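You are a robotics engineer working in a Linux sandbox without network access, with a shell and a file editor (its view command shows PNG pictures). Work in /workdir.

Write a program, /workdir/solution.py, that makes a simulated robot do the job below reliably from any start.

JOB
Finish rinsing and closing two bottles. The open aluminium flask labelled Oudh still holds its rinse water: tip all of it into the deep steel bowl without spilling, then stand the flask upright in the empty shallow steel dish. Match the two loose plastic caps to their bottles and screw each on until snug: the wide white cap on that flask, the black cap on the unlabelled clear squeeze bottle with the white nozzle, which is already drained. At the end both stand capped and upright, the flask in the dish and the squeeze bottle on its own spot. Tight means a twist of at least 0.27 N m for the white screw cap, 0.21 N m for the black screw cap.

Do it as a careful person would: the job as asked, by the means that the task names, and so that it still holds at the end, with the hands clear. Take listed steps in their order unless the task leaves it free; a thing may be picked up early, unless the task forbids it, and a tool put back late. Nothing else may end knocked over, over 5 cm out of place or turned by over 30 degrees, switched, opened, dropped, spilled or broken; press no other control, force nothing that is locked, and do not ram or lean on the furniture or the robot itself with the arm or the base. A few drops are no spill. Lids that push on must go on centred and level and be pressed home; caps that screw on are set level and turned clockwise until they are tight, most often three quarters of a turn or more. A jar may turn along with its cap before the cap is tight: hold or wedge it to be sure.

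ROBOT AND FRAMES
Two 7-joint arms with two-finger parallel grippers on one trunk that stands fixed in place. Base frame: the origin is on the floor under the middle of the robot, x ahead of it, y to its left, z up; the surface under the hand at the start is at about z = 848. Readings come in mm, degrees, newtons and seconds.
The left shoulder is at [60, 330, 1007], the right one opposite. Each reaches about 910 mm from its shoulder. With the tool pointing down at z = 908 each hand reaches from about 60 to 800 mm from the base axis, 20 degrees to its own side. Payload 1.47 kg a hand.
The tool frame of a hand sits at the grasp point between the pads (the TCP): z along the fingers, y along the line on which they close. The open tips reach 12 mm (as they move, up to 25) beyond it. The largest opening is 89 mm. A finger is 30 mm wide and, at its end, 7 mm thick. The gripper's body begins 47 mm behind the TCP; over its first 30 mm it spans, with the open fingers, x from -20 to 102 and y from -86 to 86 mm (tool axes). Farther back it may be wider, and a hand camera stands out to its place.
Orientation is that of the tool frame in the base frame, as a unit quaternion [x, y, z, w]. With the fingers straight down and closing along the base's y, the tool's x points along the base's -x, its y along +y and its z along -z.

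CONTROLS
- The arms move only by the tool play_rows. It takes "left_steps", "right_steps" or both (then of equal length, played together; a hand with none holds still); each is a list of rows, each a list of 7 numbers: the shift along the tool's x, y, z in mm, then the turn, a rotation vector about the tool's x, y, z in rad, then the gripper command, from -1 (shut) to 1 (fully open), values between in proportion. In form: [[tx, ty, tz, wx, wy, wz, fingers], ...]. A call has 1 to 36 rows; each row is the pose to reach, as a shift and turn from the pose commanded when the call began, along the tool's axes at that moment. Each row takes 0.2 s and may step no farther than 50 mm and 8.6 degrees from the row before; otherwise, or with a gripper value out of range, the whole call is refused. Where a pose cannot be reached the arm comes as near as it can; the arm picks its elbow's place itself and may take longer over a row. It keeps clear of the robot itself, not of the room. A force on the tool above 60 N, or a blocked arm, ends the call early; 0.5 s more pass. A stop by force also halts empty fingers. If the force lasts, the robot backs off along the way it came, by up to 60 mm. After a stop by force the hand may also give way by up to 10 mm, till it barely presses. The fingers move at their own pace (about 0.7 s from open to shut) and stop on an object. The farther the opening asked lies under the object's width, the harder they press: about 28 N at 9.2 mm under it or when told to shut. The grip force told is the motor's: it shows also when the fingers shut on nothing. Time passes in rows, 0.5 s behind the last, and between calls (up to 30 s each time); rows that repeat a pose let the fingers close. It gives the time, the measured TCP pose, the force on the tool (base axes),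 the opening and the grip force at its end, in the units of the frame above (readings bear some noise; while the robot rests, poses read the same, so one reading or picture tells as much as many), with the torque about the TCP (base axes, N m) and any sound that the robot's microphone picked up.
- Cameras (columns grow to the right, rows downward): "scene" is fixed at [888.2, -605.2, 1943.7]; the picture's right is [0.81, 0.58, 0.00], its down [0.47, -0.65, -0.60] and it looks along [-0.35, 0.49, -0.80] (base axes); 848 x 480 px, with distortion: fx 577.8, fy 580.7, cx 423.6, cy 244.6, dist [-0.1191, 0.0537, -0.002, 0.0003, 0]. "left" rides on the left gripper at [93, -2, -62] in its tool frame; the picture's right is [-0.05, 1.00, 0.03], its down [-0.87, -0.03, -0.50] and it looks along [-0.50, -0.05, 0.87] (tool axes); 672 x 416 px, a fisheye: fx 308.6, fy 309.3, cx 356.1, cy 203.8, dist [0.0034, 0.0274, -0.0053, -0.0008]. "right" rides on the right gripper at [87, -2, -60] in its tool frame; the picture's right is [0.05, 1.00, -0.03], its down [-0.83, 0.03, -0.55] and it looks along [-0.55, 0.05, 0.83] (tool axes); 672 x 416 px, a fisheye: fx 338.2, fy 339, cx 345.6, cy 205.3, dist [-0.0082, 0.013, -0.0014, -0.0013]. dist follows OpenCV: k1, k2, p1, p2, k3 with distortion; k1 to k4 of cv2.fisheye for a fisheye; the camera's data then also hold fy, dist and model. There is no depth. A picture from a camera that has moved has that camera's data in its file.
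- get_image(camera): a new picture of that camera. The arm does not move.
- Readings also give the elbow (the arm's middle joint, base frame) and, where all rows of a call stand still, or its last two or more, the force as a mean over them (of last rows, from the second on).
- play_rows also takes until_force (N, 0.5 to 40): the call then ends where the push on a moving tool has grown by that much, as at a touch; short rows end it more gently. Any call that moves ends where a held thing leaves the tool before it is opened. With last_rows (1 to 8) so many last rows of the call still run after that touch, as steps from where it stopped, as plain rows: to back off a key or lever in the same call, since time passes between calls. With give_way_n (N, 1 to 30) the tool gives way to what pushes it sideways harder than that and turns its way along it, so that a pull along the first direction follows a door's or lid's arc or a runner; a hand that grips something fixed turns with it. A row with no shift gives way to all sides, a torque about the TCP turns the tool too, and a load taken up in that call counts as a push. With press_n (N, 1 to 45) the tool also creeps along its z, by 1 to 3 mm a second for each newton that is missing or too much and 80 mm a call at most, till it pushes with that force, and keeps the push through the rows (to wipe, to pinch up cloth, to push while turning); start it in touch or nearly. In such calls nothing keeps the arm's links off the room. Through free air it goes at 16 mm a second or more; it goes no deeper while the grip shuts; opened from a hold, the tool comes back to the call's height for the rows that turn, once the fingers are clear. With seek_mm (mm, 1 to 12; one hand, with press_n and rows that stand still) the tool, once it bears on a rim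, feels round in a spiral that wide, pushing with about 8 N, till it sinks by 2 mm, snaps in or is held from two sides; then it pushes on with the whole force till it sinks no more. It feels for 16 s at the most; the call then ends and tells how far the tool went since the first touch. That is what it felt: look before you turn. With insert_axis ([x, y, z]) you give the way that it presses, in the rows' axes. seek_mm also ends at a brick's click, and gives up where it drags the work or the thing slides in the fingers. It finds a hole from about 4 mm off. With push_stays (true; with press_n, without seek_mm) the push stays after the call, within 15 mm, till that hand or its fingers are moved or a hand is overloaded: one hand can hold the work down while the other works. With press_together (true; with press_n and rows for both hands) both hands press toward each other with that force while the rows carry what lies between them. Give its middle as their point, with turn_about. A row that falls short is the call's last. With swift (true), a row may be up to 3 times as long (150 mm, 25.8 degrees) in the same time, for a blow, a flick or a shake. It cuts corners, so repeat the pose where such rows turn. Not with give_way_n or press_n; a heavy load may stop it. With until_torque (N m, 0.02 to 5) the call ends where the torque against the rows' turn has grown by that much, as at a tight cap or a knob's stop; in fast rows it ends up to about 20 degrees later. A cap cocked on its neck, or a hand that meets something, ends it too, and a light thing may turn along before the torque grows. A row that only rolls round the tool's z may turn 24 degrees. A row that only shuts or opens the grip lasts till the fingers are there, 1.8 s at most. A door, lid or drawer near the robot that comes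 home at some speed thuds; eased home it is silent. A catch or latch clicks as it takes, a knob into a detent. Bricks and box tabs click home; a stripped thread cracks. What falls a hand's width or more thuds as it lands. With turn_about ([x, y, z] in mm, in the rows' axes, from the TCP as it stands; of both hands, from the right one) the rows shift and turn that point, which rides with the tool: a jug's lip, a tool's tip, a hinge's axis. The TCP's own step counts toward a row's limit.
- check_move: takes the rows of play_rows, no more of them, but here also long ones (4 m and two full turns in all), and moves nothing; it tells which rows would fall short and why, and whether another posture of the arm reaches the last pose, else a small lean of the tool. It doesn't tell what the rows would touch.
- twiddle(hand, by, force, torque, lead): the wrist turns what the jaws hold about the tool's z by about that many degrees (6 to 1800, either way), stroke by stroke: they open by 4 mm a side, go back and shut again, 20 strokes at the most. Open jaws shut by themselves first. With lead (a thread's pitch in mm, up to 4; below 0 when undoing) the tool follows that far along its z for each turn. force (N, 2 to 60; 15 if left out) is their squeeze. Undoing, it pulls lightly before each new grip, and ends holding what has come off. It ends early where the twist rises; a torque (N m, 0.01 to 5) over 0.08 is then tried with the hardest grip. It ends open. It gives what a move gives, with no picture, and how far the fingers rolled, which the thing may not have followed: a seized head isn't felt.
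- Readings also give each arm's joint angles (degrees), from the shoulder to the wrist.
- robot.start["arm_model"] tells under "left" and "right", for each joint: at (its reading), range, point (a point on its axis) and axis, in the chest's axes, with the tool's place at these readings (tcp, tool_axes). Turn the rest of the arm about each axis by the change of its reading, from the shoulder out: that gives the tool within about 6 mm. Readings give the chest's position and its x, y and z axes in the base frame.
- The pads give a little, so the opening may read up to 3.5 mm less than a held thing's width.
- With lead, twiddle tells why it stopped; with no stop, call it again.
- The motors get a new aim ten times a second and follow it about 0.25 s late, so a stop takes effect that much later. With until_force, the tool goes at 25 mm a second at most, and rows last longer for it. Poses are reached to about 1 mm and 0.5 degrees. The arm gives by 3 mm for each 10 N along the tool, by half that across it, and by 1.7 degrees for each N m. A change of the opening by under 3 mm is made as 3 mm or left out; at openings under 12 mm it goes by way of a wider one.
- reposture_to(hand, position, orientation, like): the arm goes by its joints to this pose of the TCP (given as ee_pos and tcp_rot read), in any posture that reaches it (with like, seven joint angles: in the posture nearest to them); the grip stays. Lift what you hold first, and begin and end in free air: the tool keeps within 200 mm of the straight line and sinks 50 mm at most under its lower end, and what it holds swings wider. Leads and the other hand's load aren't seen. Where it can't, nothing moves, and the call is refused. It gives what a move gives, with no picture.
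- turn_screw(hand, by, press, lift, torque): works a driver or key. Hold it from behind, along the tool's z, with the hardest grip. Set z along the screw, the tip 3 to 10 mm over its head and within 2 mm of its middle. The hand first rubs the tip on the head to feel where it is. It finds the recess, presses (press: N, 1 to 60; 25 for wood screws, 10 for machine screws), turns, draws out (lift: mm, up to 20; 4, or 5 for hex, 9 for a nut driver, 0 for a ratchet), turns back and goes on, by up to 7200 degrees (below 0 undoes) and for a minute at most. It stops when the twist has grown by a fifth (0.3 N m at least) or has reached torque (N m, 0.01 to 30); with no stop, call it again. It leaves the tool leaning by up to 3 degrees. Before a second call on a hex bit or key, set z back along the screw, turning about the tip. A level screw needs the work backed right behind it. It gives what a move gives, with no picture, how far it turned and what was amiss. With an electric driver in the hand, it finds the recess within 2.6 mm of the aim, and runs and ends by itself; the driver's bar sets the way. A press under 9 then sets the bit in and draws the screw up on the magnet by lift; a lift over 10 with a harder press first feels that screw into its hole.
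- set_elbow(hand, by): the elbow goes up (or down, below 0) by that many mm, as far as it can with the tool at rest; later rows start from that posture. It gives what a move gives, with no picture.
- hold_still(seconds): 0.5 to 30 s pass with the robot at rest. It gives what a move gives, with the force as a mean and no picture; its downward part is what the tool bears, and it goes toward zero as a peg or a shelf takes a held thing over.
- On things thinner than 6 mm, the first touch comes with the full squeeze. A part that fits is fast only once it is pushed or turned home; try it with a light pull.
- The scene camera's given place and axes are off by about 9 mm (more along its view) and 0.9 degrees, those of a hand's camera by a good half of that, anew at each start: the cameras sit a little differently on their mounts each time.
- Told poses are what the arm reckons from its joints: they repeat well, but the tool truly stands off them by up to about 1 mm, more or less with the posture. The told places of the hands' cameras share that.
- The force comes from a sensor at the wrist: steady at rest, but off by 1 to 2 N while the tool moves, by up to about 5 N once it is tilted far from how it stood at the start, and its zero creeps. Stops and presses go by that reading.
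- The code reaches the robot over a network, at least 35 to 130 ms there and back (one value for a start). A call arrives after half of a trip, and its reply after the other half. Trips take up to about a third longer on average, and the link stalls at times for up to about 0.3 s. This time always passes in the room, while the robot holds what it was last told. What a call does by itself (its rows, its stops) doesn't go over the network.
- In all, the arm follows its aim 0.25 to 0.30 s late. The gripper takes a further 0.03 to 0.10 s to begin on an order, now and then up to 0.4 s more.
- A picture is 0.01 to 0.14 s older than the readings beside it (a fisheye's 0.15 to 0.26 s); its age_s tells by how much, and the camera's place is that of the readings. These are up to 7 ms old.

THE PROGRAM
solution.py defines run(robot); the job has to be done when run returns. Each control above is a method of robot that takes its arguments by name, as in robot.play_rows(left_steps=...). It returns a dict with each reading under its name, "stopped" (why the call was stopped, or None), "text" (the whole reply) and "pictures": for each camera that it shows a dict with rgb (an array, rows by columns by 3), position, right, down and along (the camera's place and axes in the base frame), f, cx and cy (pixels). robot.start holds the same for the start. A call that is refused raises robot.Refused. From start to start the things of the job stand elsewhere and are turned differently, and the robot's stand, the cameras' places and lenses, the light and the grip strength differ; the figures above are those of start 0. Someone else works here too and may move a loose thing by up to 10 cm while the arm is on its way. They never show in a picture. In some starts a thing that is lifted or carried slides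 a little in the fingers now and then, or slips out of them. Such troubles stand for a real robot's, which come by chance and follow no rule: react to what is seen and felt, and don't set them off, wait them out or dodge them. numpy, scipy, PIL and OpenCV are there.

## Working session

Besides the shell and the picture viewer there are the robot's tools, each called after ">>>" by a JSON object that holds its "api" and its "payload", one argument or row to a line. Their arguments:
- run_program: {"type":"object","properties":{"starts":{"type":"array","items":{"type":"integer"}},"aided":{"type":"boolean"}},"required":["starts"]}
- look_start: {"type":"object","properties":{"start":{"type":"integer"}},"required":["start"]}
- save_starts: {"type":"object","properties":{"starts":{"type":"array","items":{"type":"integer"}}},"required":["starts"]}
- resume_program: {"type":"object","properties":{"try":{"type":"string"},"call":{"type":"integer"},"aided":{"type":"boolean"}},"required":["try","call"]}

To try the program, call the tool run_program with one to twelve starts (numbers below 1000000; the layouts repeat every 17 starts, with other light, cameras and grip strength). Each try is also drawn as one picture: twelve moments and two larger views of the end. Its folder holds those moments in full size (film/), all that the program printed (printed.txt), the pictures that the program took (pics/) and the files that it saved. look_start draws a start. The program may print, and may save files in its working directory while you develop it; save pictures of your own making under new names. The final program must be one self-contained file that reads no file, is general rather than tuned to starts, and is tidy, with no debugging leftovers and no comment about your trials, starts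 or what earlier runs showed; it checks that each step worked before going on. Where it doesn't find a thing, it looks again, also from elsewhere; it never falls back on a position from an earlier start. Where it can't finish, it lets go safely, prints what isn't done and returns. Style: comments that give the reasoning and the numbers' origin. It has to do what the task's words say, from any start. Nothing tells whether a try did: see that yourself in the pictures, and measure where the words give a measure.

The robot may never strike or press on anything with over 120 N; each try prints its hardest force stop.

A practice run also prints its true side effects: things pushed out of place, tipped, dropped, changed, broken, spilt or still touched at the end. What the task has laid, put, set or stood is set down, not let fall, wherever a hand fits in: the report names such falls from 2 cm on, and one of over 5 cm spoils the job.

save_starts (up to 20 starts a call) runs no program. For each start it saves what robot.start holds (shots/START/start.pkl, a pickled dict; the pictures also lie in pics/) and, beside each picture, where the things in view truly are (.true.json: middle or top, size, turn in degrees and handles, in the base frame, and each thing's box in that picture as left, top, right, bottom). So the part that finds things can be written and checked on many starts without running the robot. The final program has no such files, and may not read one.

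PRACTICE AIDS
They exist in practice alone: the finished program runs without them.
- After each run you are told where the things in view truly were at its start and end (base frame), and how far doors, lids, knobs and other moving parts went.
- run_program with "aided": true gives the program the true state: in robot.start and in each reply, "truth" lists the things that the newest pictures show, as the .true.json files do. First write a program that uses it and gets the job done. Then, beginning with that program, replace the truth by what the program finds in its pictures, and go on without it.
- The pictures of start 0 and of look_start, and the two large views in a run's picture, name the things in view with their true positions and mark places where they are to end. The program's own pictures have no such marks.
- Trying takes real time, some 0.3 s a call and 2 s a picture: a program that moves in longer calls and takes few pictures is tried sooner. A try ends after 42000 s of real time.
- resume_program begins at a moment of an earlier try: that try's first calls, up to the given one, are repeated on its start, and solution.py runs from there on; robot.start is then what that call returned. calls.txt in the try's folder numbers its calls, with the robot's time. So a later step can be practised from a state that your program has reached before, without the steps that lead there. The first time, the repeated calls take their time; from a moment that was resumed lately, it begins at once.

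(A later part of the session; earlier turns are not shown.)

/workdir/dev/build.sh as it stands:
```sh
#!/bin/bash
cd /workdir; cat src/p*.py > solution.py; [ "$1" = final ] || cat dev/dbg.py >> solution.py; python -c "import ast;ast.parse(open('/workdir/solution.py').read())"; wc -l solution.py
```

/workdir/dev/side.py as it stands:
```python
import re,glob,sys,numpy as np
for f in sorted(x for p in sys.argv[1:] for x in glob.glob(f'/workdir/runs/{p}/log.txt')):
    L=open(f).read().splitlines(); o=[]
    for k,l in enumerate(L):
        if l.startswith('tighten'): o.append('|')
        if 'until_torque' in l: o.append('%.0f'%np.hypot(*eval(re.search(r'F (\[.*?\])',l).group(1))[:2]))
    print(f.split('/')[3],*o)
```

>>> {"api": "run_program", "payload": {
  "starts": [130,134,135,136,137,138,139,140]
}}

```text
start 130: the program ran to its end; ended at 748 s after 342 calls; force stops 0; side effects: none; picture: runs/051_start130/film.png
truly, at the start (base frame, mm): aluminium flask middle [580.0, -101.0, 785.0], turned -83.0 degrees; steel wash bowl middle [622.0, 11.0, 756.0], turned 131.0 degrees; steel drip dish middle [468.0, -94.0, 732.0], turned -83.0 degrees; plain plastic bottle middle [861.0, 154.0, 899.0], turned -83.0 degrees
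truly, at the end (base frame, mm): aluminium flask middle [469.0, -96.0, 789.0], turned -76.0 degrees; steel wash bowl middle [622.0, 11.0, 756.0], turned 131.0 degrees; steel drip dish middle [468.0, -95.0, 732.0], turned -83.0 degrees; plain plastic bottle middle [860.0, 154.0, 899.0], turned -88.0 degrees
truly, parts that move: syringe plunger slides from 0 (shut) to 58 (open) mm: -0 at the start, -0 to -0 on the way, -0 at the end; atomiser button slides from 0 (shut) to 6 (open) mm: -0 at the start, -0 to -0 on the way, -0 at the end; oil pump slides from 0 (shut) to 13 (open) mm: -0 at the start, -0 to -0 on the way, -0 at the end; kitchen scale tare button slides from 0 (shut) to 2 (open) mm: -0 at the start, -0 to -0 on the way, -0 at the end
The white cap is tight: 0.48 N m after 274 degrees.
The black cap is tight: 0.35 N m after 452 degrees.
Done: the flask is emptied, and both bottles stand capped in their places.
robot 748 s, cpu 122 s, 388 MB

start 134: the program ran to its end; ended at 694 s after 312 calls; force stops 0; side effects: none; picture: runs/051_start134/film.png
truly, at the start (base frame, mm): aluminium flask middle [700.0, 75.0, 780.0], turned 95.0 degrees; steel wash bowl middle [663.0, -53.0, 751.0], turned 0.0 degrees; steel drip dish middle [811.0, 65.0, 727.0], turned 95.0 degrees; plain plastic bottle middle [412.0, -173.0, 894.0], turned 95.0 degrees; white nozzle middle [412.0, -173.0, 940.0], turned 95.0 degrees; roll-on bottle middle [344.0, 11.0, 881.0], turned 95.0 degrees; roller plug middle [378.0, -86.0, 854.0], turned -38.0 degrees; black screw cap middle [486.0, -217.0, 861.0], turned 95.0 degrees; oil pump middle [299.0, 423.0, 907.0], slid to -0.0 (shut 0.0, open 13.0); atomiser button middle [442.0, 342.0, 816.0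], slid to -0.0 (shut 0.0, open 6.0); glass stirring rod middle [313.0, 283.0, 778.0], turned 36.0 degrees; steel tumbler middle [301.0, 275.0, 753.0], turned 36.0 degrees; rose water atomiser middle [442.0, 342.0, 761.0], turned 80.0 degrees
truly, at the end (base frame, mm): aluminium flask middle [811.0, 66.0, 784.0], turned 95.0 degrees; steel wash bowl middle [663.0, -53.0, 751.0], turned 0.0 degrees; steel drip dish middle [811.0, 65.0, 727.0], turned 95.0 degrees; plain plastic bottle middle [411.0, -172.0, 894.0], turned 94.0 degrees; oil pump middle [299.0, 423.0, 907.0], slid to -0.0 (shut 0.0, open 13.0); black screw cap middle [411.0, -172.0, 942.0], turned 4.0 degrees; pump bottle middle [285.0, 422.0, 800.0], turned 95.0 degrees; atomiser button middle [442.0, 342.0, 816.0], slid to -0.0 (shut 0.0, open 6.0); glass stirring rod middle [313.0, 283.0, 778.0], turned 36.0 degrees; black screw cap middle [539.0, -453.0, 812.0], turned 99.0 degrees; steel tumbler middle [301.0, 275.0, 753.0], turned 36.0 degrees; rose water atomiser middle [442.0, 342.0, 761.0], turned 80.0 degrees; black screw cap middle [518.0, -545.0, 812.0], turned 97.0 degrees; gift case lid middle [280.0, 576.0, 755.0], turned to -0.0 degrees (shut 0.0, open 105.0); roller plug middle [378.0, -86.0, 854.0], turned -38.0 degrees
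truly, parts that move: oil pump slides from 0 (shut) to 13 (open) mm: -0 at the start, -0 to -0 on the way, -0 at the end; atomiser button slides from 0 (shut) to 6 (open) mm: -0 at the start, -0 to -0 on the way, -0 at the end; syringe plunger slides from 0 (shut) to 58 (open) mm: -0 at the start, -0 to -0 on the way, -0 at the end; gift case lid turns from 0 (shut) to 105 (open) degrees: -0 at the start, -0 to -0 on the way, -0 at the end
The white cap is tight: 0.47 N m after 272 degrees.
The black cap is tight: 0.41 N m after 453 degrees.
Done: the flask is emptied, and both bottles stand capped in their places.
robot 694 s, cpu 96 s, 450 MB

start 135: the program ran to its end; ended at 761 s after 332 calls; force stops 0; side effects: none; picture: runs/051_start135/film.png
truly, at the start (base frame, mm): aluminium flask middle [528.0, -156.0, 775.0], turned -90.0 degrees; steel wash bowl middle [603.0, -19.0, 746.0], turned -1.0 degrees; steel drip dish middle [418.0, -136.0, 722.0], turned -90.0 degrees; plain plastic bottle middle [837.0, 65.0, 889.0], turned -90.0 degrees
truly, at the end (base frame, mm): aluminium flask middle [417.0, -135.0, 779.0], turned -78.0 degrees; steel wash bowl middle [603.0, -19.0, 746.0], turned -1.0 degrees; steel drip dish middle [418.0, -136.0, 722.0], turned -90.0 degrees; plain plastic bottle middle [837.0, 64.0, 889.0], turned -89.0 degrees; white screw cap middle [417.0, -135.0, 836.0], turned 42.0 degrees
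truly, parts that move: syringe plunger slides from 0 (shut) to 58 (open) mm: -0 at the start, -0 to -0 on the way, -0 at the end; atomiser button slides from 0 (shut) to 6 (open) mm: -0 at the start, -0 to -0 on the way, -0 at the end; oil pump slides from 0 (shut) to 13 (open) mm: -0 at the start, -0 to -0 on the way, -0 at the end
The white cap is tight: 0.46 N m after 274 degrees.
The black cap is tight: 0.34 N m after 447 degrees.
Done: the flask is emptied, and both bottles stand capped in their places.
robot 761 s, cpu 123 s, 478 MB

start 136: the program ran to its end; ended at 693 s after 312 calls; force stops 0; side effects: none; picture: runs/051_start136/film.png
truly, at the start (base frame, mm): aluminium flask middle [703.0, 102.0, 781.0], turned 97.0 degrees; steel wash bowl middle [639.0, -26.0, 752.0], turned 17.0 degrees; steel drip dish middle [815.0, 95.0, 728.0], turned 97.0 degrees; plain plastic bottle middle [421.0, -153.0, 895.0], turned 97.0 degrees; white nozzle middle [421.0, -153.0, 941.0], turned 97.0 degrees; roller plug middle [386.0, -66.0, 855.0], turned -37.0 degrees; roll-on bottle middle [349.0, 30.0, 882.0], turned 97.0 degrees; black screw cap middle [497.0, -194.0, 862.0], turned 97.0 degrees; oil pump middle [294.0, 441.0, 908.0], slid to -0.0 (shut 0.0, open 13.0); atomiser button middle [449.0, 311.0, 817.0], slid to -0.0 (shut 0.0, open 6.0)
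truly, at the end (base frame, mm): aluminium flask middle [812.0, 96.0, 785.0], turned 96.0 degrees; steel wash bowl middle [639.0, -26.0, 752.0], turned 17.0 degrees; steel drip dish middle [815.0, 95.0, 728.0], turned 97.0 degrees; plain plastic bottle middle [420.0, -152.0, 895.0], turned 96.0 degrees; oil pump middle [294.0, 441.0, 908.0], slid to -0.0 (shut 0.0, open 13.0); black screw cap middle [420.0, -152.0, 943.0], turned 6.0 degrees; pump bottle middle [280.0, 439.0, 801.0], turned 97.0 degrees; atomiser button middle [449.0, 311.0, 817.0], slid to -0.0 (shut 0.0, open 6.0); glass stirring rod middle [276.0, 288.0, 779.0], turned 46.0 degrees; steel tumbler middle [266.0, 278.0, 754.0], turned 46.0 degrees; black screw cap middle [555.0, -429.0, 813.0], turned 100.0 degrees; black screw cap middle [536.0, -522.0, 813.0], turned 98.0 degrees; rose water atomiser middle [449.0, 311.0, 762.0], turned 127.0 degrees
truly, parts that move: oil pump slides from 0 (shut) to 13 (open) mm: -0 at the start, -0 to -0 on the way, -0 at the end; atomiser button slides from 0 (shut) to 6 (open) mm: -0 at the start, -0 to -0 on the way, -0 at the end; syringe plunger slides from 0 (shut) to 58 (open) mm: -0 at the start, -0 to -0 on the way, -0 at the end; gift case lid turns from 0 (shut) to 105 (open) degrees: -0 at the start, -0 to -0 on the way, -0 at the end
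The white cap is tight: 0.49 N m after 271 degrees.
The black cap is tight: 0.35 N m after 453 degrees.
Done: the flask is emptied, and both bottles stand capped in their places.
robot 693 s, cpu 97 s, 485 MB

start 137: the program ran to its end; ended at 675 s after 317 calls; force stops 0; side effects: none; picture: runs/051_start137/film.png
truly, at the start (base frame, mm): aluminium flask middle [740.0, 70.0, 769.0], turned 97.0 degrees; steel wash bowl middle [705.0, -69.0, 741.0], turned -71.0 degrees; steel drip dish middle [852.0, 63.0, 717.0], turned 97.0 degrees; plain plastic bottle middle [459.0, -185.0, 884.0], turned 97.0 degrees; white nozzle middle [459.0, -185.0, 930.0], turned 97.0 degrees; roll-on bottle middle [386.0, -3.0, 871.0], turned 97.0 degrees; roller plug middle [423.0, -99.0, 844.0], turned -37.0 degrees; black screw cap middle [534.0, -227.0, 851.0], turned 97.0 degrees; oil pump middle [331.0, 408.0, 897.0], slid to -0.0 (shut 0.0, open 13.0)
truly, at the end (base frame, mm): aluminium flask middle [852.0, 64.0, 773.0], turned 110.0 degrees; steel wash bowl middle [705.0, -69.0, 741.0], turned -71.0 degrees; steel drip dish middle [852.0, 63.0, 717.0], turned 97.0 degrees; plain plastic bottle middle [457.0, -185.0, 884.0], turned 95.0 degrees; oil pump middle [331.0, 408.0, 897.0], slid to -0.0 (shut 0.0, open 13.0); black screw cap middle [457.0, -185.0, 931.0], turned 6.0 degrees; pump bottle middle [317.0, 407.0, 790.0], turned 97.0 degrees; glass stirring rod middle [382.0, 271.0, 767.0], turned 131.0 degrees; atomiser button middle [523.0, 314.0, 806.0], slid to -0.0 (shut 0.0, open 6.0); gift case lid middle [316.0, 559.0, 744.0], turned to -0.0 degrees (shut 0.0, open 105.0); roller plug middle [423.0, -99.0, 844.0], turned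 -37.0 degrees; steel tumbler middle [392.0, 260.0, 743.0], turned 131.0 degrees
truly, parts that move: oil pump slides from 0 (shut) to 13 (open) mm: -0 at the start, -0 to -0 on the way, -0 at the end; atomiser button slides from 0 (shut) to 6 (open) mm: -0 at the start, -0 to -0 on the way, -0 at the end; kitchen scale tare button slides from 0 (shut) to 2 (open) mm: -0 at the start, -0 to -0 on the way, -0 at the end; gift case lid turns from 0 (shut) to 105 (open) degrees: -0 at the start, -0 to -0 on the way, -0 at the end; syringe plunger slides from 0 (shut) to 58 (open) mm: -0 at the start, -0 to -0 on the way, -0 at the end
The white cap is tight: 0.45 N m after 274 degrees.
The black cap is tight: 0.41 N m after 455 degrees.
Done: the flask is emptied, and both bottles stand capped in their places.
robot 674 s, cpu 95 s, 464 MB

start 138: the program ran to its end; ended at 1310 s after 596 calls; force stops 0; side effects: none; picture: runs/051_start138/film.png
truly, at the start (base frame, mm): aluminium flask middle [557.0, -153.0, 775.0], turned -89.0 degrees; steel wash bowl middle [581.0, -10.0, 747.0], turned 106.0 degrees; steel drip dish middle [447.0, -136.0, 723.0], turned -89.0 degrees; plain plastic bottle middle [862.0, 74.0, 890.0], turned -89.0 degrees; white screw cap middle [539.0, -244.0, 722.0], turned -89.0 degrees
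truly, at the end (base frame, mm): aluminium flask middle [447.0, -133.0, 779.0], turned -75.0 degrees; steel wash bowl middle [581.0, -10.0, 747.0], turned 106.0 degrees; steel drip dish middle [447.0, -135.0, 723.0], turned -89.0 degrees; plain plastic bottle middle [859.0, 75.0, 890.0], turned -90.0 degrees; white screw cap middle [447.0, -133.0, 836.0], turned 29.0 degrees
truly, parts that move: syringe plunger slides from 0 (shut) to 58 (open) mm: -0 at the start, -0 to -0 on the way, -0 at the end; atomiser button slides from 0 (shut) to 6 (open) mm: -0 at the start, -0 to -0 on the way, -0 at the end; oil pump slides from 0 (shut) to 13 (open) mm: -0 at the start, -0 to -0 on the way, -0 at the end
The white cap is tight: 0.47 N m after 272 degrees.
Trouble: the left hand does not hold the black cap: its opening reads 0 mm.
Trouble: the black cap is the other way up.
The black cap is tight: 0.34 N m after 452 degrees.
Done: the flask is emptied, and both bottles stand capped in their places.
robot 1310 s, cpu 327 s, 428 MB

start 139: the program ran to its end; ended at 767 s after 356 calls; force stops 0; side effects: none; picture: runs/051_start139/film.png
truly, at the start (base frame, mm): aluminium flask middle [534.0, -194.0, 784.0], turned -94.0 degrees; steel wash bowl middle [618.0, -90.0, 756.0], turned -107.0 degrees; steel drip dish middle [425.0, -167.0, 732.0], turned -94.0 degrees; plain plastic bottle middle [858.0, 4.0, 899.0], turned -94.0 degrees
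truly, at the end (base frame, mm): aluminium flask middle [426.0, -164.0, 788.0], turned -81.0 degrees; steel wash bowl middle [618.0, -90.0, 756.0], turned -107.0 degrees; steel drip dish middle [428.0, -166.0, 732.0], turned -94.0 degrees; plain plastic bottle middle [858.0, 3.0, 899.0], turned -93.0 degrees; white screw cap middle [426.0, -164.0, 845.0], turned 9.0 degrees
truly, parts that move: syringe plunger slides from 0 (shut) to 58 (open) mm: -0 at the start, -0 to -0 on the way, -0 at the end; atomiser button slides from 0 (shut) to 6 (open) mm: -0 at the start, -0 to -0 on the way, -0 at the end; oil pump slides from 0 (shut) to 13 (open) mm: -0 at the start, -0 to -0 on the way, -0 at the end
The white cap is tight: 0.44 N m after 275 degrees.
The black cap is tight: 0.36 N m after 450 degrees.
Done: the flask is emptied, and both bottles stand capped in their places.
robot 767 s, cpu 122 s, 468 MB

start 140: the program ran to its end; ended at 826 s after 369 calls; force stops 0; side effects: none; picture: runs/051_start140/film.png
truly, at the start (base frame, mm): aluminium flask middle [727.0, 16.0, 772.0], turned 84.0 degrees; steel wash bowl middle [649.0, -117.0, 743.0], turned 65.0 degrees; steel drip dish middle [834.0, -15.0, 719.0], turned 84.0 degrees; plain plastic bottle middle [396.0, -169.0, 886.0], turned 84.0 degrees; roll-on bottle middle [366.0, 25.0, 874.0], turned 84.0 degrees; white nozzle middle [396.0, -169.0, 932.0], turned 84.0 degrees; roller plug middle [380.0, -77.0, 847.0], turned -50.0 degrees; black screw cap middle [460.0, -227.0, 854.0], turned 84.0 degrees; oil pump middle [404.0, 438.0, 899.0], slid to -0.0 (shut 0.0, open 13.0); atomiser button middle [549.0, 242.0, 808.0], slid to -0.0 (shut 0.0, open 6.0); glass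 stirring rod middle [331.0, 336.0, 770.0], turned 122.0 degrees; steel tumbler middle [339.0, 323.0, 746.0], turned 122.0 degrees; rose water atomiser middle [549.0, 242.0, 754.0], turned 125.0 degrees
truly, at the end (base frame, mm): aluminium flask middle [834.0, -16.0, 776.0], turned 82.0 degrees; steel wash bowl middle [649.0, -117.0, 743.0], turned 65.0 degrees; steel drip dish middle [834.0, -15.0, 719.0], turned 84.0 degrees; plain plastic bottle middle [395.0, -168.0, 886.0], turned 81.0 degrees; oil pump middle [404.0, 438.0, 899.0], slid to -0.0 (shut 0.0, open 13.0); black screw cap middle [395.0, -168.0, 934.0], turned -8.0 degrees; pump bottle middle [390.0, 440.0, 793.0], turned 84.0 degrees; glass stirring rod middle [331.0, 336.0, 770.0], turned 122.0 degrees; black screw cap middle [464.0, -468.0, 804.0], turned 87.0 degrees; black screw cap middle [425.0, -555.0, 804.0], turned 85.0 degrees; steel tumbler middle [339.0, 323.0, 746.0], turned 122.0 degrees; attar stock bottle middle [464.0, -468.0, 756.0], turned 87.0 degrees; black screw cap middle [445.0, -647.0, 804.0], turned 84.0 degrees
truly, parts that move: oil pump slides from 0 (shut) to 13 (open) mm: -0 at the start, -0 to -0 on the way, -0 at the end; atomiser button slides from 0 (shut) to 6 (open) mm: -0 at the start, -0 to -0 on the way, -0 at the end; kitchen scale tare button slides from 0 (shut) to 2 (open) mm: -0 at the start, -0 to -0 on the way, -0 at the end; gift case lid turns from 0 (shut) to 105 (open) degrees: -0 at the start, -0 to -0 on the way, -0 at the end; syringe plunger slides from 0 (shut) to 58 (open) mm: -0 at the start, -0 to -0 on the way, -0 at the end
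The white cap is tight: 0.44 N m after 274 degrees.
The black cap is tight: 0.40 N m after 450 degrees.
Done: the flask is emptied, and both bottles stand capped in their places.
robot 826 s, cpu 123 s, 387 MB
```

```bash
cd /workdir; python dev/side.py '051*'; grep -n -E "^(survey|turn_over|stand_up|close|shift|TROUBLE)" runs/051_start138/log.txt | cut -c1-100 | paste -sd';'; n=$(grep -n -m1 TROUBLE runs/051_start138/log.txt | cut -d: -f1); sed -n "$((n-14)),$((n))p" runs/051_start138/log.txt | grep -E "play_r|slide" | sed 's/ q \[[^]]*\]//' | cut -c1-210; rm -rf dev/src_ctx9; cp -r src dev/src_ctx9; dev/build.sh final; tail -25 solution.py; md5sum solution.py
```

```text
051_start130 | 2 2 1 1 | 5 6 4 4 4 2
051_start134 | 2 2 3 0 | 3 4 1 1 1 1
051_start135 | 2 2 0 1 | 5 4 3 3 4 1
051_start136 | 1 2 0 1 | 2 0 2 3 3 1
051_start137 | 2 1 2 1 | 2 1 2 1 1 1
051_start138 | 3 3 3 1 | 4 3 4 2 3 1
051_start139 | 4 4 4 1 | 5 5 5 4 4 1 0
051_start140 | 1 2 2 0 | 3 3 2 2 2 1
1:survey;184:close flask;289:close bottle;292:shift bottle [456.   80.  714.7];335:shift black cap [452.  -12.  714.7];356:TROUBLE the left hand does not hold the black cap: its opening reads 0 mm;368:survey;440:stand_up black cap;469:survey;543:close bottle;546:shift black cap [452.  -12.  714.7];618:TROUBLE the black cap is the other way up;635:survey;709:turn_over black cap;780:close bottle;897:shift bottle [862.6  72.4 841.5]
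    204 t463 play_r l [782.6 116.7 902.9] yaw 36.2 F [0.0, 0.2, 0.3] T [-0.02, 0.04, -0.03] g 49.7 0N   
    205 t465 play_r l [782.5 117.  880.1] yaw 36.0 F [-0.1, 0.0, 0.5] T [-0.01, 0.03, -0.02] g 49.7 0N {'until_force': 5}  
    206 t468 play_r l [782.5 117.  871. ] yaw 36.0 F [-0.6, 0.4, 1.3] T [-0.03, 0.02, -0.03] g 49.7 0N {'until_force': 3} stopped in row 11 (left hand): the force on the tool changed by as much as was asked; th
    207 t469 play_r l [782.3 116.9 873.8] yaw 36.0 F [0.1, -0.1, 0.1] T [0.03, 0.03, 0.0] g 49.7 0N   
    208 t470 play_r l [782.4 117.  873.8] yaw 36.0 F [-0.2, 0.0, 0.2] T [0.0, 0.01, -0.03] g 25.9 28N   
    209 t472 play_r l [782.3 116.9 909.9] yaw 36.0 F [0.0, 0.3, 0.2] T [-0.03, 0.02, -0.04] g 0.0 20N  stopped in row 5 (left hand): the held thing left the tool; the commanded pose is now the measured one 
1771 solution.py
            for step in (self.put_aside, self.unload, self.rise, rig.park):
                with contextlib.suppress(Trouble):
                    step(hand)


def run(robot):
    job, unchecked = Job(robot), ["the bottles were not seen to stand in their places at the end"]
    for _ in range(12):
        try:
            job.survey()
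            if job.fallen:
                job.stand_up(next(iter(job.fallen)))
                continue
            job.work()
            unchecked = []
            break
        except Exception as trouble:
            # Pictures on which a fit breaks down are met like any other trouble: by looking again.
            print(f"Trouble: {trouble}.")
            job.clear_hands()
    undone = job.undone() or unchecked
    if undone:
        print(f"Not done: {'; '.join(undone)}.")
    else:
        print("Done: the flask is emptied, and both bottles stand capped in their places.")
f96bf360d1b1a560a50bf953fdfef63a  solution.py
```

>>> {"api": "run_program", "payload": {
  "starts": [141,142,143,144,145,146,147,148,149,150,151,152]
}}

```text
start 141: the program ran to its end; ended at 714 s after 349 calls; force stops 0; side effects: none; picture: runs/052_start141/film.png
truly, at the start (base frame, mm): aluminium flask middle [704.0, 102.0, 786.0], turned 95.0 degrees; steel wash bowl middle [682.0, -67.0, 757.0], turned -164.0 degrees; steel drip dish middle [815.0, 91.0, 733.0], turned 95.0 degrees; plain plastic bottle middle [414.0, -143.0, 900.0], turned 95.0 degrees; white nozzle middle [414.0, -143.0, 946.0], turned 95.0 degrees; roll-on bottle middle [348.0, 41.0, 888.0], turned 95.0 degrees; black screw cap middle [488.0, -188.0, 867.0], turned 95.0 degrees; roller plug middle [381.0, -56.0, 860.0], turned -39.0 degrees; atomiser button middle [465.0, 302.0, 822.0], slid to -0.0 (shut 0.0, open 6.0); oil pump middle [307.0, 454.0, 913.0], slid to -0.0 (shut 0.0, open 13.0); glass stirring rod middle [274.0, 319.0, 784.0], turned 38.0 degrees; rose water atomiser middle [465.0, 302.0, 767.0], turned 109.0 degrees; black screw cap middle [538.0, -424.0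, 818.0], turned 98.0 degrees; steel tumbler middle [262.0, 310.0, 759.0], turned 38.0 degrees
truly, at the end (base frame, mm): aluminium flask middle [816.0, 92.0, 790.0], turned 114.0 degrees; steel wash bowl middle [682.0, -67.0, 757.0], turned -164.0 degrees; steel drip dish middle [815.0, 91.0, 733.0], turned 95.0 degrees; plain plastic bottle middle [414.0, -143.0, 900.0], turned 88.0 degrees; oil pump middle [307.0, 454.0, 913.0], slid to -0.0 (shut 0.0, open 13.0); black screw cap middle [414.0, -143.0, 948.0], turned -7.0 degrees; pump bottle middle [293.0, 453.0, 806.0], turned 95.0 degrees; glass stirring rod middle [274.0, 319.0, 784.0], turned 38.0 degrees; atomiser button middle [465.0, 302.0, 822.0], slid to -0.0 (shut 0.0, open 6.0); black screw cap middle [538.0, -424.0, 818.0], turned 98.0 degrees; steel tumbler middle [262.0, 310.0, 759.0], turned 38.0 degrees; black screw cap middle [515.0, -516.0, 818.0], turned 96.0 degrees; gold cap middle [414.0, -624.0, 799.0], turned 145.0 degrees; rose water atomiser middle [465.0, 302.0, 767.0], turned 109.0 degrees; gift case lid middle [282.0, 601.0, 761.0], turned to -0.0 degrees (shut 0.0, open 105.0); roll-on bottle middle [348.0, 41.0, 888.0], turned 95.0 degrees
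truly, parts that move: atomiser button slides from 0 (shut) to 6 (open) mm: -0 at the start, -0 to -0 on the way, -0 at the end; oil pump slides from 0 (shut) to 13 (open) mm: -0 at the start, -0 to -0 on the way, -0 at the end; syringe plunger slides from 0 (shut) to 58 (open) mm: -0 at the start, -0 to -0 on the way, -0 at the end; gift case lid turns from 0 (shut) to 105 (open) degrees: -0 at the start, -0 to -0 on the way, -0 at the end
The white cap is tight: 0.49 N m after 276 degrees.
The black cap is tight: 0.33 N m after 463 degrees.
Done: the flask is emptied, and both bottles stand capped in their places.

start 142: the program ran to its end; ended at 718 s after 334 calls; force stops 0; side effects: none; picture: runs/052_start142/film.png
truly, at the start (base frame, mm): aluminium flask middle [706.0, 28.0, 779.0], turned 83.0 degrees; steel wash bowl middle [616.0, -144.0, 751.0], turned -87.0 degrees; steel drip dish middle [813.0, -5.0, 727.0], turned 83.0 degrees; plain plastic bottle middle [373.0, -154.0, 894.0], turned 83.0 degrees; white nozzle middle [373.0, -154.0, 940.0], turned 83.0 degrees; roll-on bottle middle [345.0, 40.0, 881.0], turned 83.0 degrees; black screw cap middle [436.0, -212.0, 861.0], turned 83.0 degrees; roller plug middle [358.0, -62.0, 854.0], turned -51.0 degrees
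truly, at the end (base frame, mm): aluminium flask middle [813.0, -4.0, 783.0], turned 47.0 degrees; steel wash bowl middle [616.0, -144.0, 751.0], turned -87.0 degrees; steel drip dish middle [814.0, -5.0, 727.0], turned 83.0 degrees; plain plastic bottle middle [373.0, -154.0, 894.0], turned 82.0 degrees; oil pump middle [388.0, 453.0, 907.0], slid to -0.0 (shut 0.0, open 13.0); black screw cap middle [373.0, -154.0, 942.0], turned -8.0 degrees; black screw cap middle [438.0, -454.0, 811.0], turned 87.0 degrees; atomiser button middle [447.0, 329.0, 816.0], slid to -0.0 (shut 0.0, open 6.0); pump bottle middle [374.0, 455.0, 800.0], turned 83.0 degrees; glass stirring rod middle [310.0, 355.0, 778.0], turned 136.0 degrees; black screw cap middle [397.0, -540.0, 811.0], turned 85.0 degrees; steel tumbler middle [320.0, 345.0, 753.0], turned 136.0 degrees; attar stock bottle middle [438.0, -454.0, 764.0], turned 87.0 degrees; black screw cap middle [416.0, -633.0, 811.0], turned 83.0 degrees; gold cap middle [279.0, -633.0, 792.0], turned 59.0 degrees; rose water atomiser middle [447.0, 329.0, 761.0], turned 101.0 degrees
truly, parts that move: atomiser button slides from 0 (shut) to 6 (open) mm: -0 at the start, -0 to -0 on the way, -0 at the end; oil pump slides from 0 (shut) to 13 (open) mm: -0 at the start, -0 to -0 on the way, -0 at the end; kitchen scale tare button slides from 0 (shut) to 2 (open) mm: -0 at the start, -0 to -0 on the way, -0 at the end; gift case lid turns from 0 (shut) to 105 (open) degrees: -0 at the start, -0 to -0 on the way, -0 at the end; syringe plunger slides from 0 (shut) to 58 (open) mm: -0 at the start, -0 to -0 on the way, -0 at the end
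The white cap is tight: 0.49 N m after 275 degrees.
The black cap is tight: 0.41 N m after 453 degrees.
Done: the flask is emptied, and both bottles stand capped in their places.

start 143: the program ran to its end; ended at 729 s after 337 calls; force stops 0; side effects: none; picture: runs/052_start143/film.png
truly, at the start (base frame, mm): aluminium flask middle [523.0, -148.0, 780.0], turned -92.0 degrees; steel wash bowl middle [557.0, 22.0, 751.0], turned -60.0 degrees; steel drip dish middle [414.0, -124.0, 727.0], turned -92.0 degrees; plain plastic bottle middle [840.0, 61.0, 894.0], turned -92.0 degrees; felt pen middle [537.0, 143.0, 722.0], turned 6.0 degrees
truly, at the end (base frame, mm): aluminium flask middle [412.0, -129.0, 784.0], turned -77.0 degrees; steel wash bowl middle [557.0, 22.0, 751.0], turned -60.0 degrees; steel drip dish middle [414.0, -124.0, 727.0], turned -92.0 degrees; plain plastic bottle middle [840.0, 60.0, 894.0], turned -104.0 degrees; white screw cap middle [412.0, -129.0, 841.0], turned 25.0 degrees; tester card middle [310.0, -511.0, 718.0], turned -92.0 degrees
truly, parts that move: syringe plunger slides from 0 (shut) to 58 (open) mm: -0 at the start, -0 to -0 on the way, -0 at the end; atomiser button slides from 0 (shut) to 6 (open) mm: -0 at the start, -0 to -0 on the way, -0 at the end; oil pump slides from 0 (shut) to 13 (open) mm: -0 at the start, -0 to -0 on the way, -0 at the end; kitchen scale tare button slides from 0 (shut) to 2 (open) mm: -0 at the start, -0 to -0 on the way, -0 at the end
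The white cap is tight: 0.51 N m after 273 degrees.
The black cap is tight: 0.42 N m after 450 degrees.
Done: the flask is emptied, and both bottles stand capped in their places.

start 144: the program ran to its end; ended at 726 s after 338 calls; force stops 0; side effects: none; picture: runs/052_start144/film.png
truly, at the start (base frame, mm): aluminium flask middle [546.0, -170.0, 767.0], turned -91.0 degrees; steel wash bowl middle [599.0, -38.0, 739.0], turned -8.0 degrees; steel drip dish middle [436.0, -147.0, 715.0], turned -91.0 degrees; plain plastic bottle middle [861.0, 43.0, 882.0], turned -91.0 degrees; white screw cap middle [524.0, -259.0, 714.0], turned -91.0 degrees
truly, at the end (base frame, mm): aluminium flask middle [435.0, -146.0, 771.0], turned -62.0 degrees; steel wash bowl middle [599.0, -38.0, 739.0], turned -8.0 degrees; steel drip dish middle [441.0, -150.0, 715.0], turned -92.0 degrees; plain plastic bottle middle [860.0, 42.0, 882.0], turned -77.0 degrees; white screw cap middle [435.0, -146.0, 828.0], turned 43.0 degrees
truly, parts that move: syringe plunger slides from 0 (shut) to 58 (open) mm: -0 at the start, -0 to -0 on the way, -0 at the end; atomiser button slides from 0 (shut) to 6 (open) mm: -0 at the start, -0 to -0 on the way, -0 at the end; oil pump slides from 0 (shut) to 13 (open) mm: -0 at the start, -0 to -0 on the way, -0 at the end; kitchen scale tare button slides from 0 (shut) to 2 (open) mm: -0 at the start, -0 to -0 on the way, -0 at the end
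The white cap is tight: 0.49 N m after 272 degrees.
The black cap is tight: 0.39 N m after 448 degrees.
Done: the flask is emptied, and both bottles stand capped in their places.

start 145: the program ran to its end; ended at 675 s after 314 calls; force stops 0; side effects: none; picture: runs/052_start145/film.png
truly, at the start (base frame, mm): aluminium flask middle [689.0, 60.0, 773.0], turned 92.0 degrees; steel wash bowl middle [633.0, -102.0, 744.0], turned -128.0 degrees; steel drip dish middle [799.0, 43.0, 720.0], turned 92.0 degrees; plain plastic bottle middle [385.0, -169.0, 887.0], turned 92.0 degrees; white nozzle middle [385.0, -169.0, 933.0], turned 92.0 degrees; roller plug middle [357.0, -79.0, 847.0], turned -42.0 degrees; black screw cap middle [457.0, -217.0, 854.0], turned 92.0 degrees; roll-on bottle middle [330.0, 19.0, 874.0], turned 92.0 degrees; oil pump middle [311.0, 434.0, 900.0], slid to -0.0 (shut 0.0, open 13.0); black screw cap middle [494.0, -456.0, 805.0], turned 95.0 degrees
truly, at the end (base frame, mm): aluminium flask middle [797.0, 44.0, 777.0], turned 106.0 degrees; steel wash bowl middle [633.0, -102.0, 744.0], turned -128.0 degrees; steel drip dish middle [799.0, 43.0, 720.0], turned 92.0 degrees; plain plastic bottle middle [386.0, -168.0, 887.0], turned 89.0 degrees; oil pump middle [311.0, 434.0, 900.0], slid to -0.0 (shut 0.0, open 13.0); black screw cap middle [386.0, -168.0, 935.0], turned -2.0 degrees; pump bottle middle [297.0, 434.0, 793.0], turned 92.0 degrees; atomiser button middle [494.0, 359.0, 809.0], slid to -0.0 (shut 0.0, open 6.0); black screw cap middle [494.0, -456.0, 805.0], turned 95.0 degrees; glass stirring rod middle [364.0, 294.0, 771.0], turned 53.0 degrees; black screw cap middle [466.0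, -547.0, 805.0], turned 93.0 degrees; steel tumbler middle [355.0, 282.0, 746.0], turned 53.0 degrees; gift case lid middle [314.0, 586.0, 748.0], turned to -0.0 degrees (shut 0.0, open 105.0); roller plug middle [357.0, -79.0, 847.0], turned -42.0 degrees; rose water atomiser middle [494.0, 359.0, 754.0], turned 67.0 degrees; gold cap middle [333.0, -664.0, 786.0], turned 74.0 degrees
truly, parts that move: oil pump slides from 0 (shut) to 13 (open) mm: -0 at the start, -0 to -0 on the way, -0 at the end; atomiser button slides from 0 (shut) to 6 (open) mm: -0 at the start, -0 to -0 on the way, -0 at the end; kitchen scale tare button slides from 0 (shut) to 2 (open) mm: -0 at the start, -0 to -0 on the way, -0 at the end; gift case lid turns from 0 (shut) to 105 (open) degrees: -0 at the start, -0 to -0 on the way, -0 at the end; syringe plunger slides from 0 (shut) to 58 (open) mm: -0 at the start, -0 to -0 on the way, -0 at the end
The white cap is tight: 0.44 N m after 273 degrees.
The black cap is tight: 0.36 N m after 454 degrees.
Done: the flask is emptied, and both bottles stand capped in their places.

start 146: the program ran to its end; ended at 948 s after 457 calls; force stops 0; side effects: none; picture: runs/052_start146/film.png
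truly, at the start (base frame, mm): aluminium flask middle [542.0, -99.0, 782.0], turned -90.0 degrees; steel wash bowl middle [634.0, 57.0, 754.0], turned 108.0 degrees; steel drip dish middle [432.0, -78.0, 730.0], turned -90.0 degrees; plain plastic bottle middle [853.0, 119.0, 897.0], turned -90.0 degrees; white screw cap middle [521.0, -189.0, 729.0], turned -90.0 degrees
truly, at the end (base frame, mm): aluminium flask middle [432.0, -76.0, 786.0], turned -142.0 degrees; steel wash bowl middle [634.0, 57.0, 754.0], turned 108.0 degrees; steel drip dish middle [432.0, -78.0, 730.0], turned -90.0 degrees; plain plastic bottle middle [853.0, 117.0, 897.0], turned -103.0 degrees; tester card middle [340.0, -467.0, 721.0], turned -90.0 degrees
truly, parts that move: syringe plunger slides from 0 (shut) to 58 (open) mm: -0 at the start, -0 to -0 on the way, -0 at the end; atomiser button slides from 0 (shut) to 6 (open) mm: -0 at the start, -0 to -0 on the way, -0 at the end; oil pump slides from 0 (shut) to 13 (open) mm: -0 at the start, -0 to -0 on the way, -0 at the end; kitchen scale tare button slides from 0 (shut) to 2 (open) mm: -0 at the start, -0 to -0 on the way, -0 at the end
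The white cap is tight: 0.45 N m after 287 degrees.
The black cap is tight: 0.39 N m after 762 degrees.
Done: the flask is emptied, and both bottles stand capped in their places.

start 147: the program ran to its end; ended at 798 s after 373 calls; force stops 0; side effects: none; picture: runs/052_start147/film.png
truly, at the start (base frame, mm): aluminium flask middle [580.0, -101.0, 785.0], turned -83.0 degrees; steel wash bowl middle [622.0, 11.0, 756.0], turned 131.0 degrees; steel drip dish middle [468.0, -94.0, 732.0], turned -83.0 degrees; plain plastic bottle middle [861.0, 154.0, 899.0], turned -83.0 degrees; white screw cap middle [571.0, -193.0, 732.0], turned -83.0 degrees
truly, at the end (base frame, mm): aluminium flask middle [466.0, -94.0, 789.0], turned -100.0 degrees; steel wash bowl middle [622.0, 11.0, 756.0], turned 131.0 degrees; steel drip dish middle [469.0, -94.0, 732.0], turned -83.0 degrees; plain plastic bottle middle [862.0, 152.0, 899.0], turned -85.0 degrees
truly, parts that move: syringe plunger slides from 0 (shut) to 58 (open) mm: -0 at the start, -0 to -0 on the way, -0 at the end; atomiser button slides from 0 (shut) to 6 (open) mm: -0 at the start, -0 to -0 on the way, -0 at the end; oil pump slides from 0 (shut) to 13 (open) mm: -0 at the start, -0 to -0 on the way, -0 at the end; kitchen scale tare button slides from 0 (shut) to 2 (open) mm: -0 at the start, -0 to -0 on the way, -0 at the end
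The white cap is tight: 0.51 N m after 275 degrees.
The black cap is tight: 0.36 N m after 454 degrees.
Done: the flask is emptied, and both bottles stand capped in their places.

start 148: the program ran to its end; ended at 706 s after 315 calls; force stops 0; side effects: none; picture: runs/052_start148/film.png
truly, at the start (base frame, mm): aluminium flask middle [719.0, 69.0, 776.0], turned 85.0 degrees; steel wash bowl middle [644.0, -56.0, 747.0], turned -176.0 degrees; steel drip dish middle [827.0, 40.0, 723.0], turned 85.0 degrees; plain plastic bottle middle [391.0, -122.0, 890.0], turned 85.0 degrees; white nozzle middle [391.0, -122.0, 936.0], turned 85.0 degrees; roll-on bottle middle [358.0, 71.0, 877.0], turned 85.0 degrees; black screw cap middle [456.0, -179.0, 857.0], turned 85.0 degrees; roller plug middle [374.0, -30.0, 850.0], turned -49.0 degrees
truly, at the end (base frame, mm): aluminium flask middle [825.0, 43.0, 780.0], turned 78.0 degrees; steel wash bowl middle [644.0, -56.0, 747.0], turned -176.0 degrees; steel drip dish middle [827.0, 40.0, 723.0], turned 85.0 degrees; plain plastic bottle middle [390.0, -122.0, 890.0], turned 85.0 degrees; oil pump middle [388.0, 485.0, 903.0], slid to -0.0 (shut 0.0, open 13.0); black screw cap middle [390.0, -122.0, 938.0], turned 10.0 degrees; black screw cap middle [465.0, -420.0, 808.0], turned 88.0 degrees; black screw cap middle [427.0, -507.0, 808.0], turned 87.0 degrees; pump bottle middle [374.0, 486.0, 796.0], turned 85.0 degrees; glass stirring rod middle [398.0, 367.0, 774.0], turned 97.0 degrees; steel tumbler middle [400.0, 352.0, 749.0], turned 97.0 degrees; black screw cap middle [449.0, -600.0, 808.0], turned 85.0 degrees; gold cap middle [326.0, -624.0, 789.0], turned 93.0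 degrees; roll-on bottle middle [358.0, 71.0, 877.0], turned 85.0 degrees; attar stock bottle middle [465.0, -420.0, 760.0], turned 88.0 degrees; attar stock bottle middle [427.0, -507.0, 760.0], turned 87.0 degrees
truly, parts that move: atomiser button slides from 0 (shut) to 6 (open) mm: -0 at the start, -0 to -0 on the way, -0 at the end; oil pump slides from 0 (shut) to 13 (open) mm: -0 at the start, -0 to -0 on the way, -0 at the end; gift case lid turns from 0 (shut) to 105 (open) degrees: -0 at the start, -0 to -0 on the way, -0 at the end; syringe plunger slides from 0 (shut) to 58 (open) mm: -0 at the start, -0 to -0 on the way, -0 at the end
The white cap is tight: 0.46 N m after 273 degrees.
The black cap is tight: 0.34 N m after 455 degrees.
Done: the flask is emptied, and both bottles stand capped in their places.

start 149: the program ran to its end; ended at 690 s after 323 calls; force stops 0; side effects: none; picture: runs/052_start149/film.png
truly, at the start (base frame, mm): aluminium flask middle [692.0, 82.0, 767.0], turned 87.0 degrees; steel wash bowl middle [584.0, -95.0, 738.0], turned 74.0 degrees; steel drip dish middle [801.0, 56.0, 714.0], turned 87.0 degrees; plain plastic bottle middle [370.0, -120.0, 881.0], turned 87.0 degrees; white nozzle middle [370.0, -120.0, 927.0], turned 87.0 degrees; black screw cap middle [437.0, -174.0, 848.0], turned 87.0 degrees; roller plug middle [350.0, -29.0, 841.0], turned -47.0 degrees; roll-on bottle middle [331.0, 72.0, 868.0], turned 87.0 degrees; black screw cap middle [454.0, -416.0, 799.0], turned 90.0 degrees
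truly, at the end (base frame, mm): aluminium flask middle [801.0, 56.0, 771.0], turned 102.0 degrees; steel wash bowl middle [584.0, -95.0, 738.0], turned 74.0 degrees; steel drip dish middle [801.0, 56.0, 714.0], turned 87.0 degrees; plain plastic bottle middle [370.0, -120.0, 881.0], turned 86.0 degrees; oil pump middle [348.0, 487.0, 894.0], slid to -0.0 (shut 0.0, open 13.0); black screw cap middle [370.0, -120.0, 929.0], turned 11.0 degrees; atomiser button middle [426.0, 402.0, 803.0], slid to -0.0 (shut 0.0, open 6.0); black screw cap middle [454.0, -416.0, 799.0], turned 90.0 degrees; black screw cap middle [419.0, -504.0, 799.0], turned 88.0 degrees; pump bottle middle [334.0, 487.0, 787.0], turned 87.0 degrees; glass stirring rod middle [310.0, 342.0, 765.0], turned 130.0 degrees; steel tumbler middle [319.0, 331.0, 740.0], turned 130.0 degrees; black screw cap middle [444.0, -595.0, 799.0], turned 87.0 degrees; rose water atomiser middle [426.0, 402.0, 748.0], turned 87.0 degrees; gold cap middle [282.0, -618.0, 780.0], turned 81.0 degrees; roll-on bottle middle [331.0, 72.0, 868.0], turned 87.0 degrees
truly, parts that move: atomiser button slides from 0 (shut) to 6 (open) mm: -0 at the start, -0 to -0 on the way, -0 at the end; oil pump slides from 0 (shut) to 13 (open) mm: -0 at the start, -0 to -0 on the way, -0 at the end; kitchen scale tare button slides from 0 (shut) to 2 (open) mm: -0 at the start, -0 to -0 on the way, -0 at the end; gift case lid turns from 0 (shut) to 105 (open) degrees: -0 at the start, -0 to -0 on the way, -0 at the end; syringe plunger slides from 0 (shut) to 58 (open) mm: -0 at the start, -0 to -0 on the way, -0 at the end
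The white cap is tight: 0.48 N m after 274 degrees.
The black cap is tight: 0.38 N m after 456 degrees.
Done: the flask is emptied, and both bottles stand capped in their places.

start 150: the program ran to its end; ended at 696 s after 314 calls; force stops 0; side effects: none; picture: runs/052_start150/film.png
truly, at the start (base frame, mm): aluminium flask middle [691.0, 58.0, 780.0], turned 86.0 degrees; steel wash bowl middle [603.0, -54.0, 751.0], turned 15.0 degrees; steel drip dish middle [799.0, 30.0, 727.0], turned 86.0 degrees; plain plastic bottle middle [367.0, -140.0, 894.0], turned 86.0 degrees; white nozzle middle [367.0, -140.0, 940.0], turned 86.0 degrees; black screw cap middle [433.0, -195.0, 861.0], turned 86.0 degrees; roll-on bottle middle [330.0, 53.0, 881.0], turned 86.0 degrees; roller plug middle [348.0, -48.0, 854.0], turned -48.0 degrees; black screw cap middle [446.0, -436.0, 812.0], turned 89.0 degrees
truly, at the end (base frame, mm): aluminium flask middle [799.0, 31.0, 784.0], turned 87.0 degrees; steel wash bowl middle [603.0, -54.0, 751.0], turned 15.0 degrees; steel drip dish middle [799.0, 30.0, 727.0], turned 86.0 degrees; plain plastic bottle middle [366.0, -140.0, 894.0], turned 86.0 degrees; oil pump middle [353.0, 467.0, 907.0], slid to -0.0 (shut 0.0, open 13.0); black screw cap middle [366.0, -140.0, 942.0], turned 11.0 degrees; black screw cap middle [446.0, -436.0, 812.0], turned 89.0 degrees; pump bottle middle [339.0, 468.0, 800.0], turned 86.0 degrees; black screw cap middle [410.0, -524.0, 812.0], turned 88.0 degrees; glass stirring rod middle [292.0, 350.0, 778.0], turned 121.0 degrees; atomiser button middle [479.0, 357.0, 816.0], slid to -0.0 (shut 0.0, open 6.0); steel tumbler middle [300.0, 338.0, 753.0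], turned 121.0 degrees; black screw cap middle [434.0, -616.0, 812.0], turned 86.0 degrees; attar stock bottle middle [446.0, -436.0, 764.0], turned 89.0 degrees; attar stock bottle middle [410.0, -524.0, 764.0], turned 88.0 degrees; rose water atomiser middle [479.0, 357.0, 761.0], turned 112.0 degrees
truly, parts that move: atomiser button slides from 0 (shut) to 6 (open) mm: -0 at the start, -0 to -0 on the way, -0 at the end; oil pump slides from 0 (shut) to 13 (open) mm: -0 at the start, -0 to -0 on the way, -0 at the end; gift case lid turns from 0 (shut) to 105 (open) degrees: -0 at the start, -0 to -0 on the way, -0 at the end; syringe plunger slides from 0 (shut) to 58 (open) mm: -0 at the start, -0 to -0 on the way, -0 at the end
The white cap is tight: 0.49 N m after 272 degrees.
The black cap is tight: 0.41 N m after 455 degrees.
Done: the flask is emptied, and both bottles stand capped in their places.

start 151: the program ran to its end; ended at 727 s after 342 calls; force stops 0; side effects: none; picture: runs/052_start151/film.png
truly, at the start (base frame, mm): aluminium flask middle [700.0, 75.0, 780.0], turned 95.0 degrees; steel wash bowl middle [663.0, -53.0, 751.0], turned 0.0 degrees; steel drip dish middle [811.0, 65.0, 727.0], turned 95.0 degrees; plain plastic bottle middle [412.0, -173.0, 894.0], turned 95.0 degrees; white nozzle middle [412.0, -173.0, 940.0], turned 95.0 degrees; roll-on bottle middle [344.0, 11.0, 881.0], turned 95.0 degrees; oil pump middle [299.0, 423.0, 907.0], slid to -0.0 (shut 0.0, open 13.0); atomiser button middle [442.0, 342.0, 816.0], slid to -0.0 (shut 0.0, open 6.0); glass stirring rod middle [313.0, 283.0, 778.0], turned 36.0 degrees; roller plug middle [378.0, -86.0, 854.0], turned -38.0 degrees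; black screw cap middle [486.0, -217.0, 861.0], turned 95.0 degrees; steel tumbler middle [301.0, 275.0, 753.0], turned 36.0 degrees; rose water atomiser middle [442.0, 342.0, 761.0], turned 80.0 degrees; pump bottle middle [285.0, 422.0, 800.0], turned 95.0 degrees
truly, at the end (base frame, mm): aluminium flask middle [810.0, 67.0, 784.0], turned 102.0 degrees; steel wash bowl middle [663.0, -53.0, 751.0], turned 0.0 degrees; steel drip dish middle [811.0, 65.0, 727.0], turned 95.0 degrees; plain plastic bottle middle [413.0, -174.0, 894.0], turned 88.0 degrees; oil pump middle [299.0, 423.0, 907.0], slid to -0.0 (shut 0.0, open 13.0); black screw cap middle [413.0, -174.0, 942.0], turned -2.0 degrees; pump bottle middle [285.0, 422.0, 800.0], turned 95.0 degrees; atomiser button middle [442.0, 342.0, 816.0], slid to -0.0 (shut 0.0, open 6.0); glass stirring rod middle [313.0, 283.0, 778.0], turned 36.0 degrees; black screw cap middle [539.0, -453.0, 812.0], turned 99.0 degrees; steel tumbler middle [301.0, 275.0, 753.0], turned 36.0 degrees; rose water atomiser middle [442.0, 342.0, 761.0], turned 80.0 degrees; black screw cap middle [518.0, -545.0, 812.0], turned 97.0 degrees; gift case lid middle [280.0, 576.0, 755.0], turned to -0.0 degrees (shut 0.0, open 105.0); roller plug middle [378.0, -86.0, 854.0], turned -38.0 degrees
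truly, parts that move: oil pump slides from 0 (shut) to 13 (open) mm: -0 at the start, -0 to -0 on the way, -0 at the end; atomiser button slides from 0 (shut) to 6 (open) mm: -0 at the start, -0 to -0 on the way, -0 at the end; syringe plunger slides from 0 (shut) to 58 (open) mm: -0 at the start, -0 to -0 on the way, -0 at the end; gift case lid turns from 0 (shut) to 105 (open) degrees: -0 at the start, -0 to -0 on the way, -0 at the end
The white cap is tight: 0.54 N m after 276 degrees.
The black cap is tight: 0.27 N m after 463 degrees.
Done: the flask is emptied, and both bottles stand capped in their places.

start 152: the program ran to its end; ended at 734 s after 336 calls; force stops 0; side effects: none; picture: runs/052_start152/film.png
truly, at the start (base frame, mm): aluminium flask middle [528.0, -156.0, 775.0], turned -90.0 degrees; steel wash bowl middle [603.0, -19.0, 746.0], turned -1.0 degrees; steel drip dish middle [418.0, -136.0, 722.0], turned -90.0 degrees; plain plastic bottle middle [837.0, 65.0, 889.0], turned -90.0 degrees
truly, at the end (base frame, mm): aluminium flask middle [419.0, -140.0, 779.0], turned -63.0 degrees; steel wash bowl middle [603.0, -19.0, 746.0], turned -1.0 degrees; steel drip dish middle [418.0, -136.0, 722.0], turned -90.0 degrees; plain plastic bottle middle [837.0, 64.0, 889.0], turned -90.0 degrees; white screw cap middle [419.0, -140.0, 836.0], turned 15.0 degrees
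truly, parts that move: syringe plunger slides from 0 (shut) to 58 (open) mm: -0 at the start, -0 to -0 on the way, -0 at the end; atomiser button slides from 0 (shut) to 6 (open) mm: -0 at the start, -0 to -0 on the way, -0 at the end; oil pump slides from 0 (shut) to 13 (open) mm: -0 at the start, -0 to -0 on the way, -0 at the end
The white cap is tight: 0.48 N m after 272 degrees.
The black cap is tight: 0.40 N m after 455 degrees.
Done: the flask is emptied, and both bottles stand capped in their places.
```

```bash
cd /workdir && md5sum solution.py && ls runs | tail -15 && ls runs/052_start146 runs/052_start146/film && ls runs/052_start146/pics | tail -8 && cat runs/052_start146/printed.txt
```

```text
f96bf360d1b1a560a50bf953fdfef63a  solution.py
051_start138
051_start139
051_start140
052_start141
052_start142
052_start143
052_start144
052_start145
052_start146
052_start147
052_start148
052_start149
052_start150
052_start151
052_start152
runs/052_start146:
calls.txt
film
film.png
pics
printed.txt
solution.py

runs/052_start146/film:
00_0s.png
01_25s.png
02_60s.png
03_110s.png
04_160s.png
05_204s.png
06_306s.png
07_378s.png
08_546s.png
09_674s.png
10_883s.png
11_948s.png
489_left.json
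489_left.png
496_left.json
496_left.png
502_right.json
502_right.png
506_left.json
506_left.png
The white cap is tight: 0.45 N m after 287 degrees.
The black cap is tight: 0.39 N m after 762 degrees.
Done: the flask is emptied, and both bottles stand capped in their places.
```

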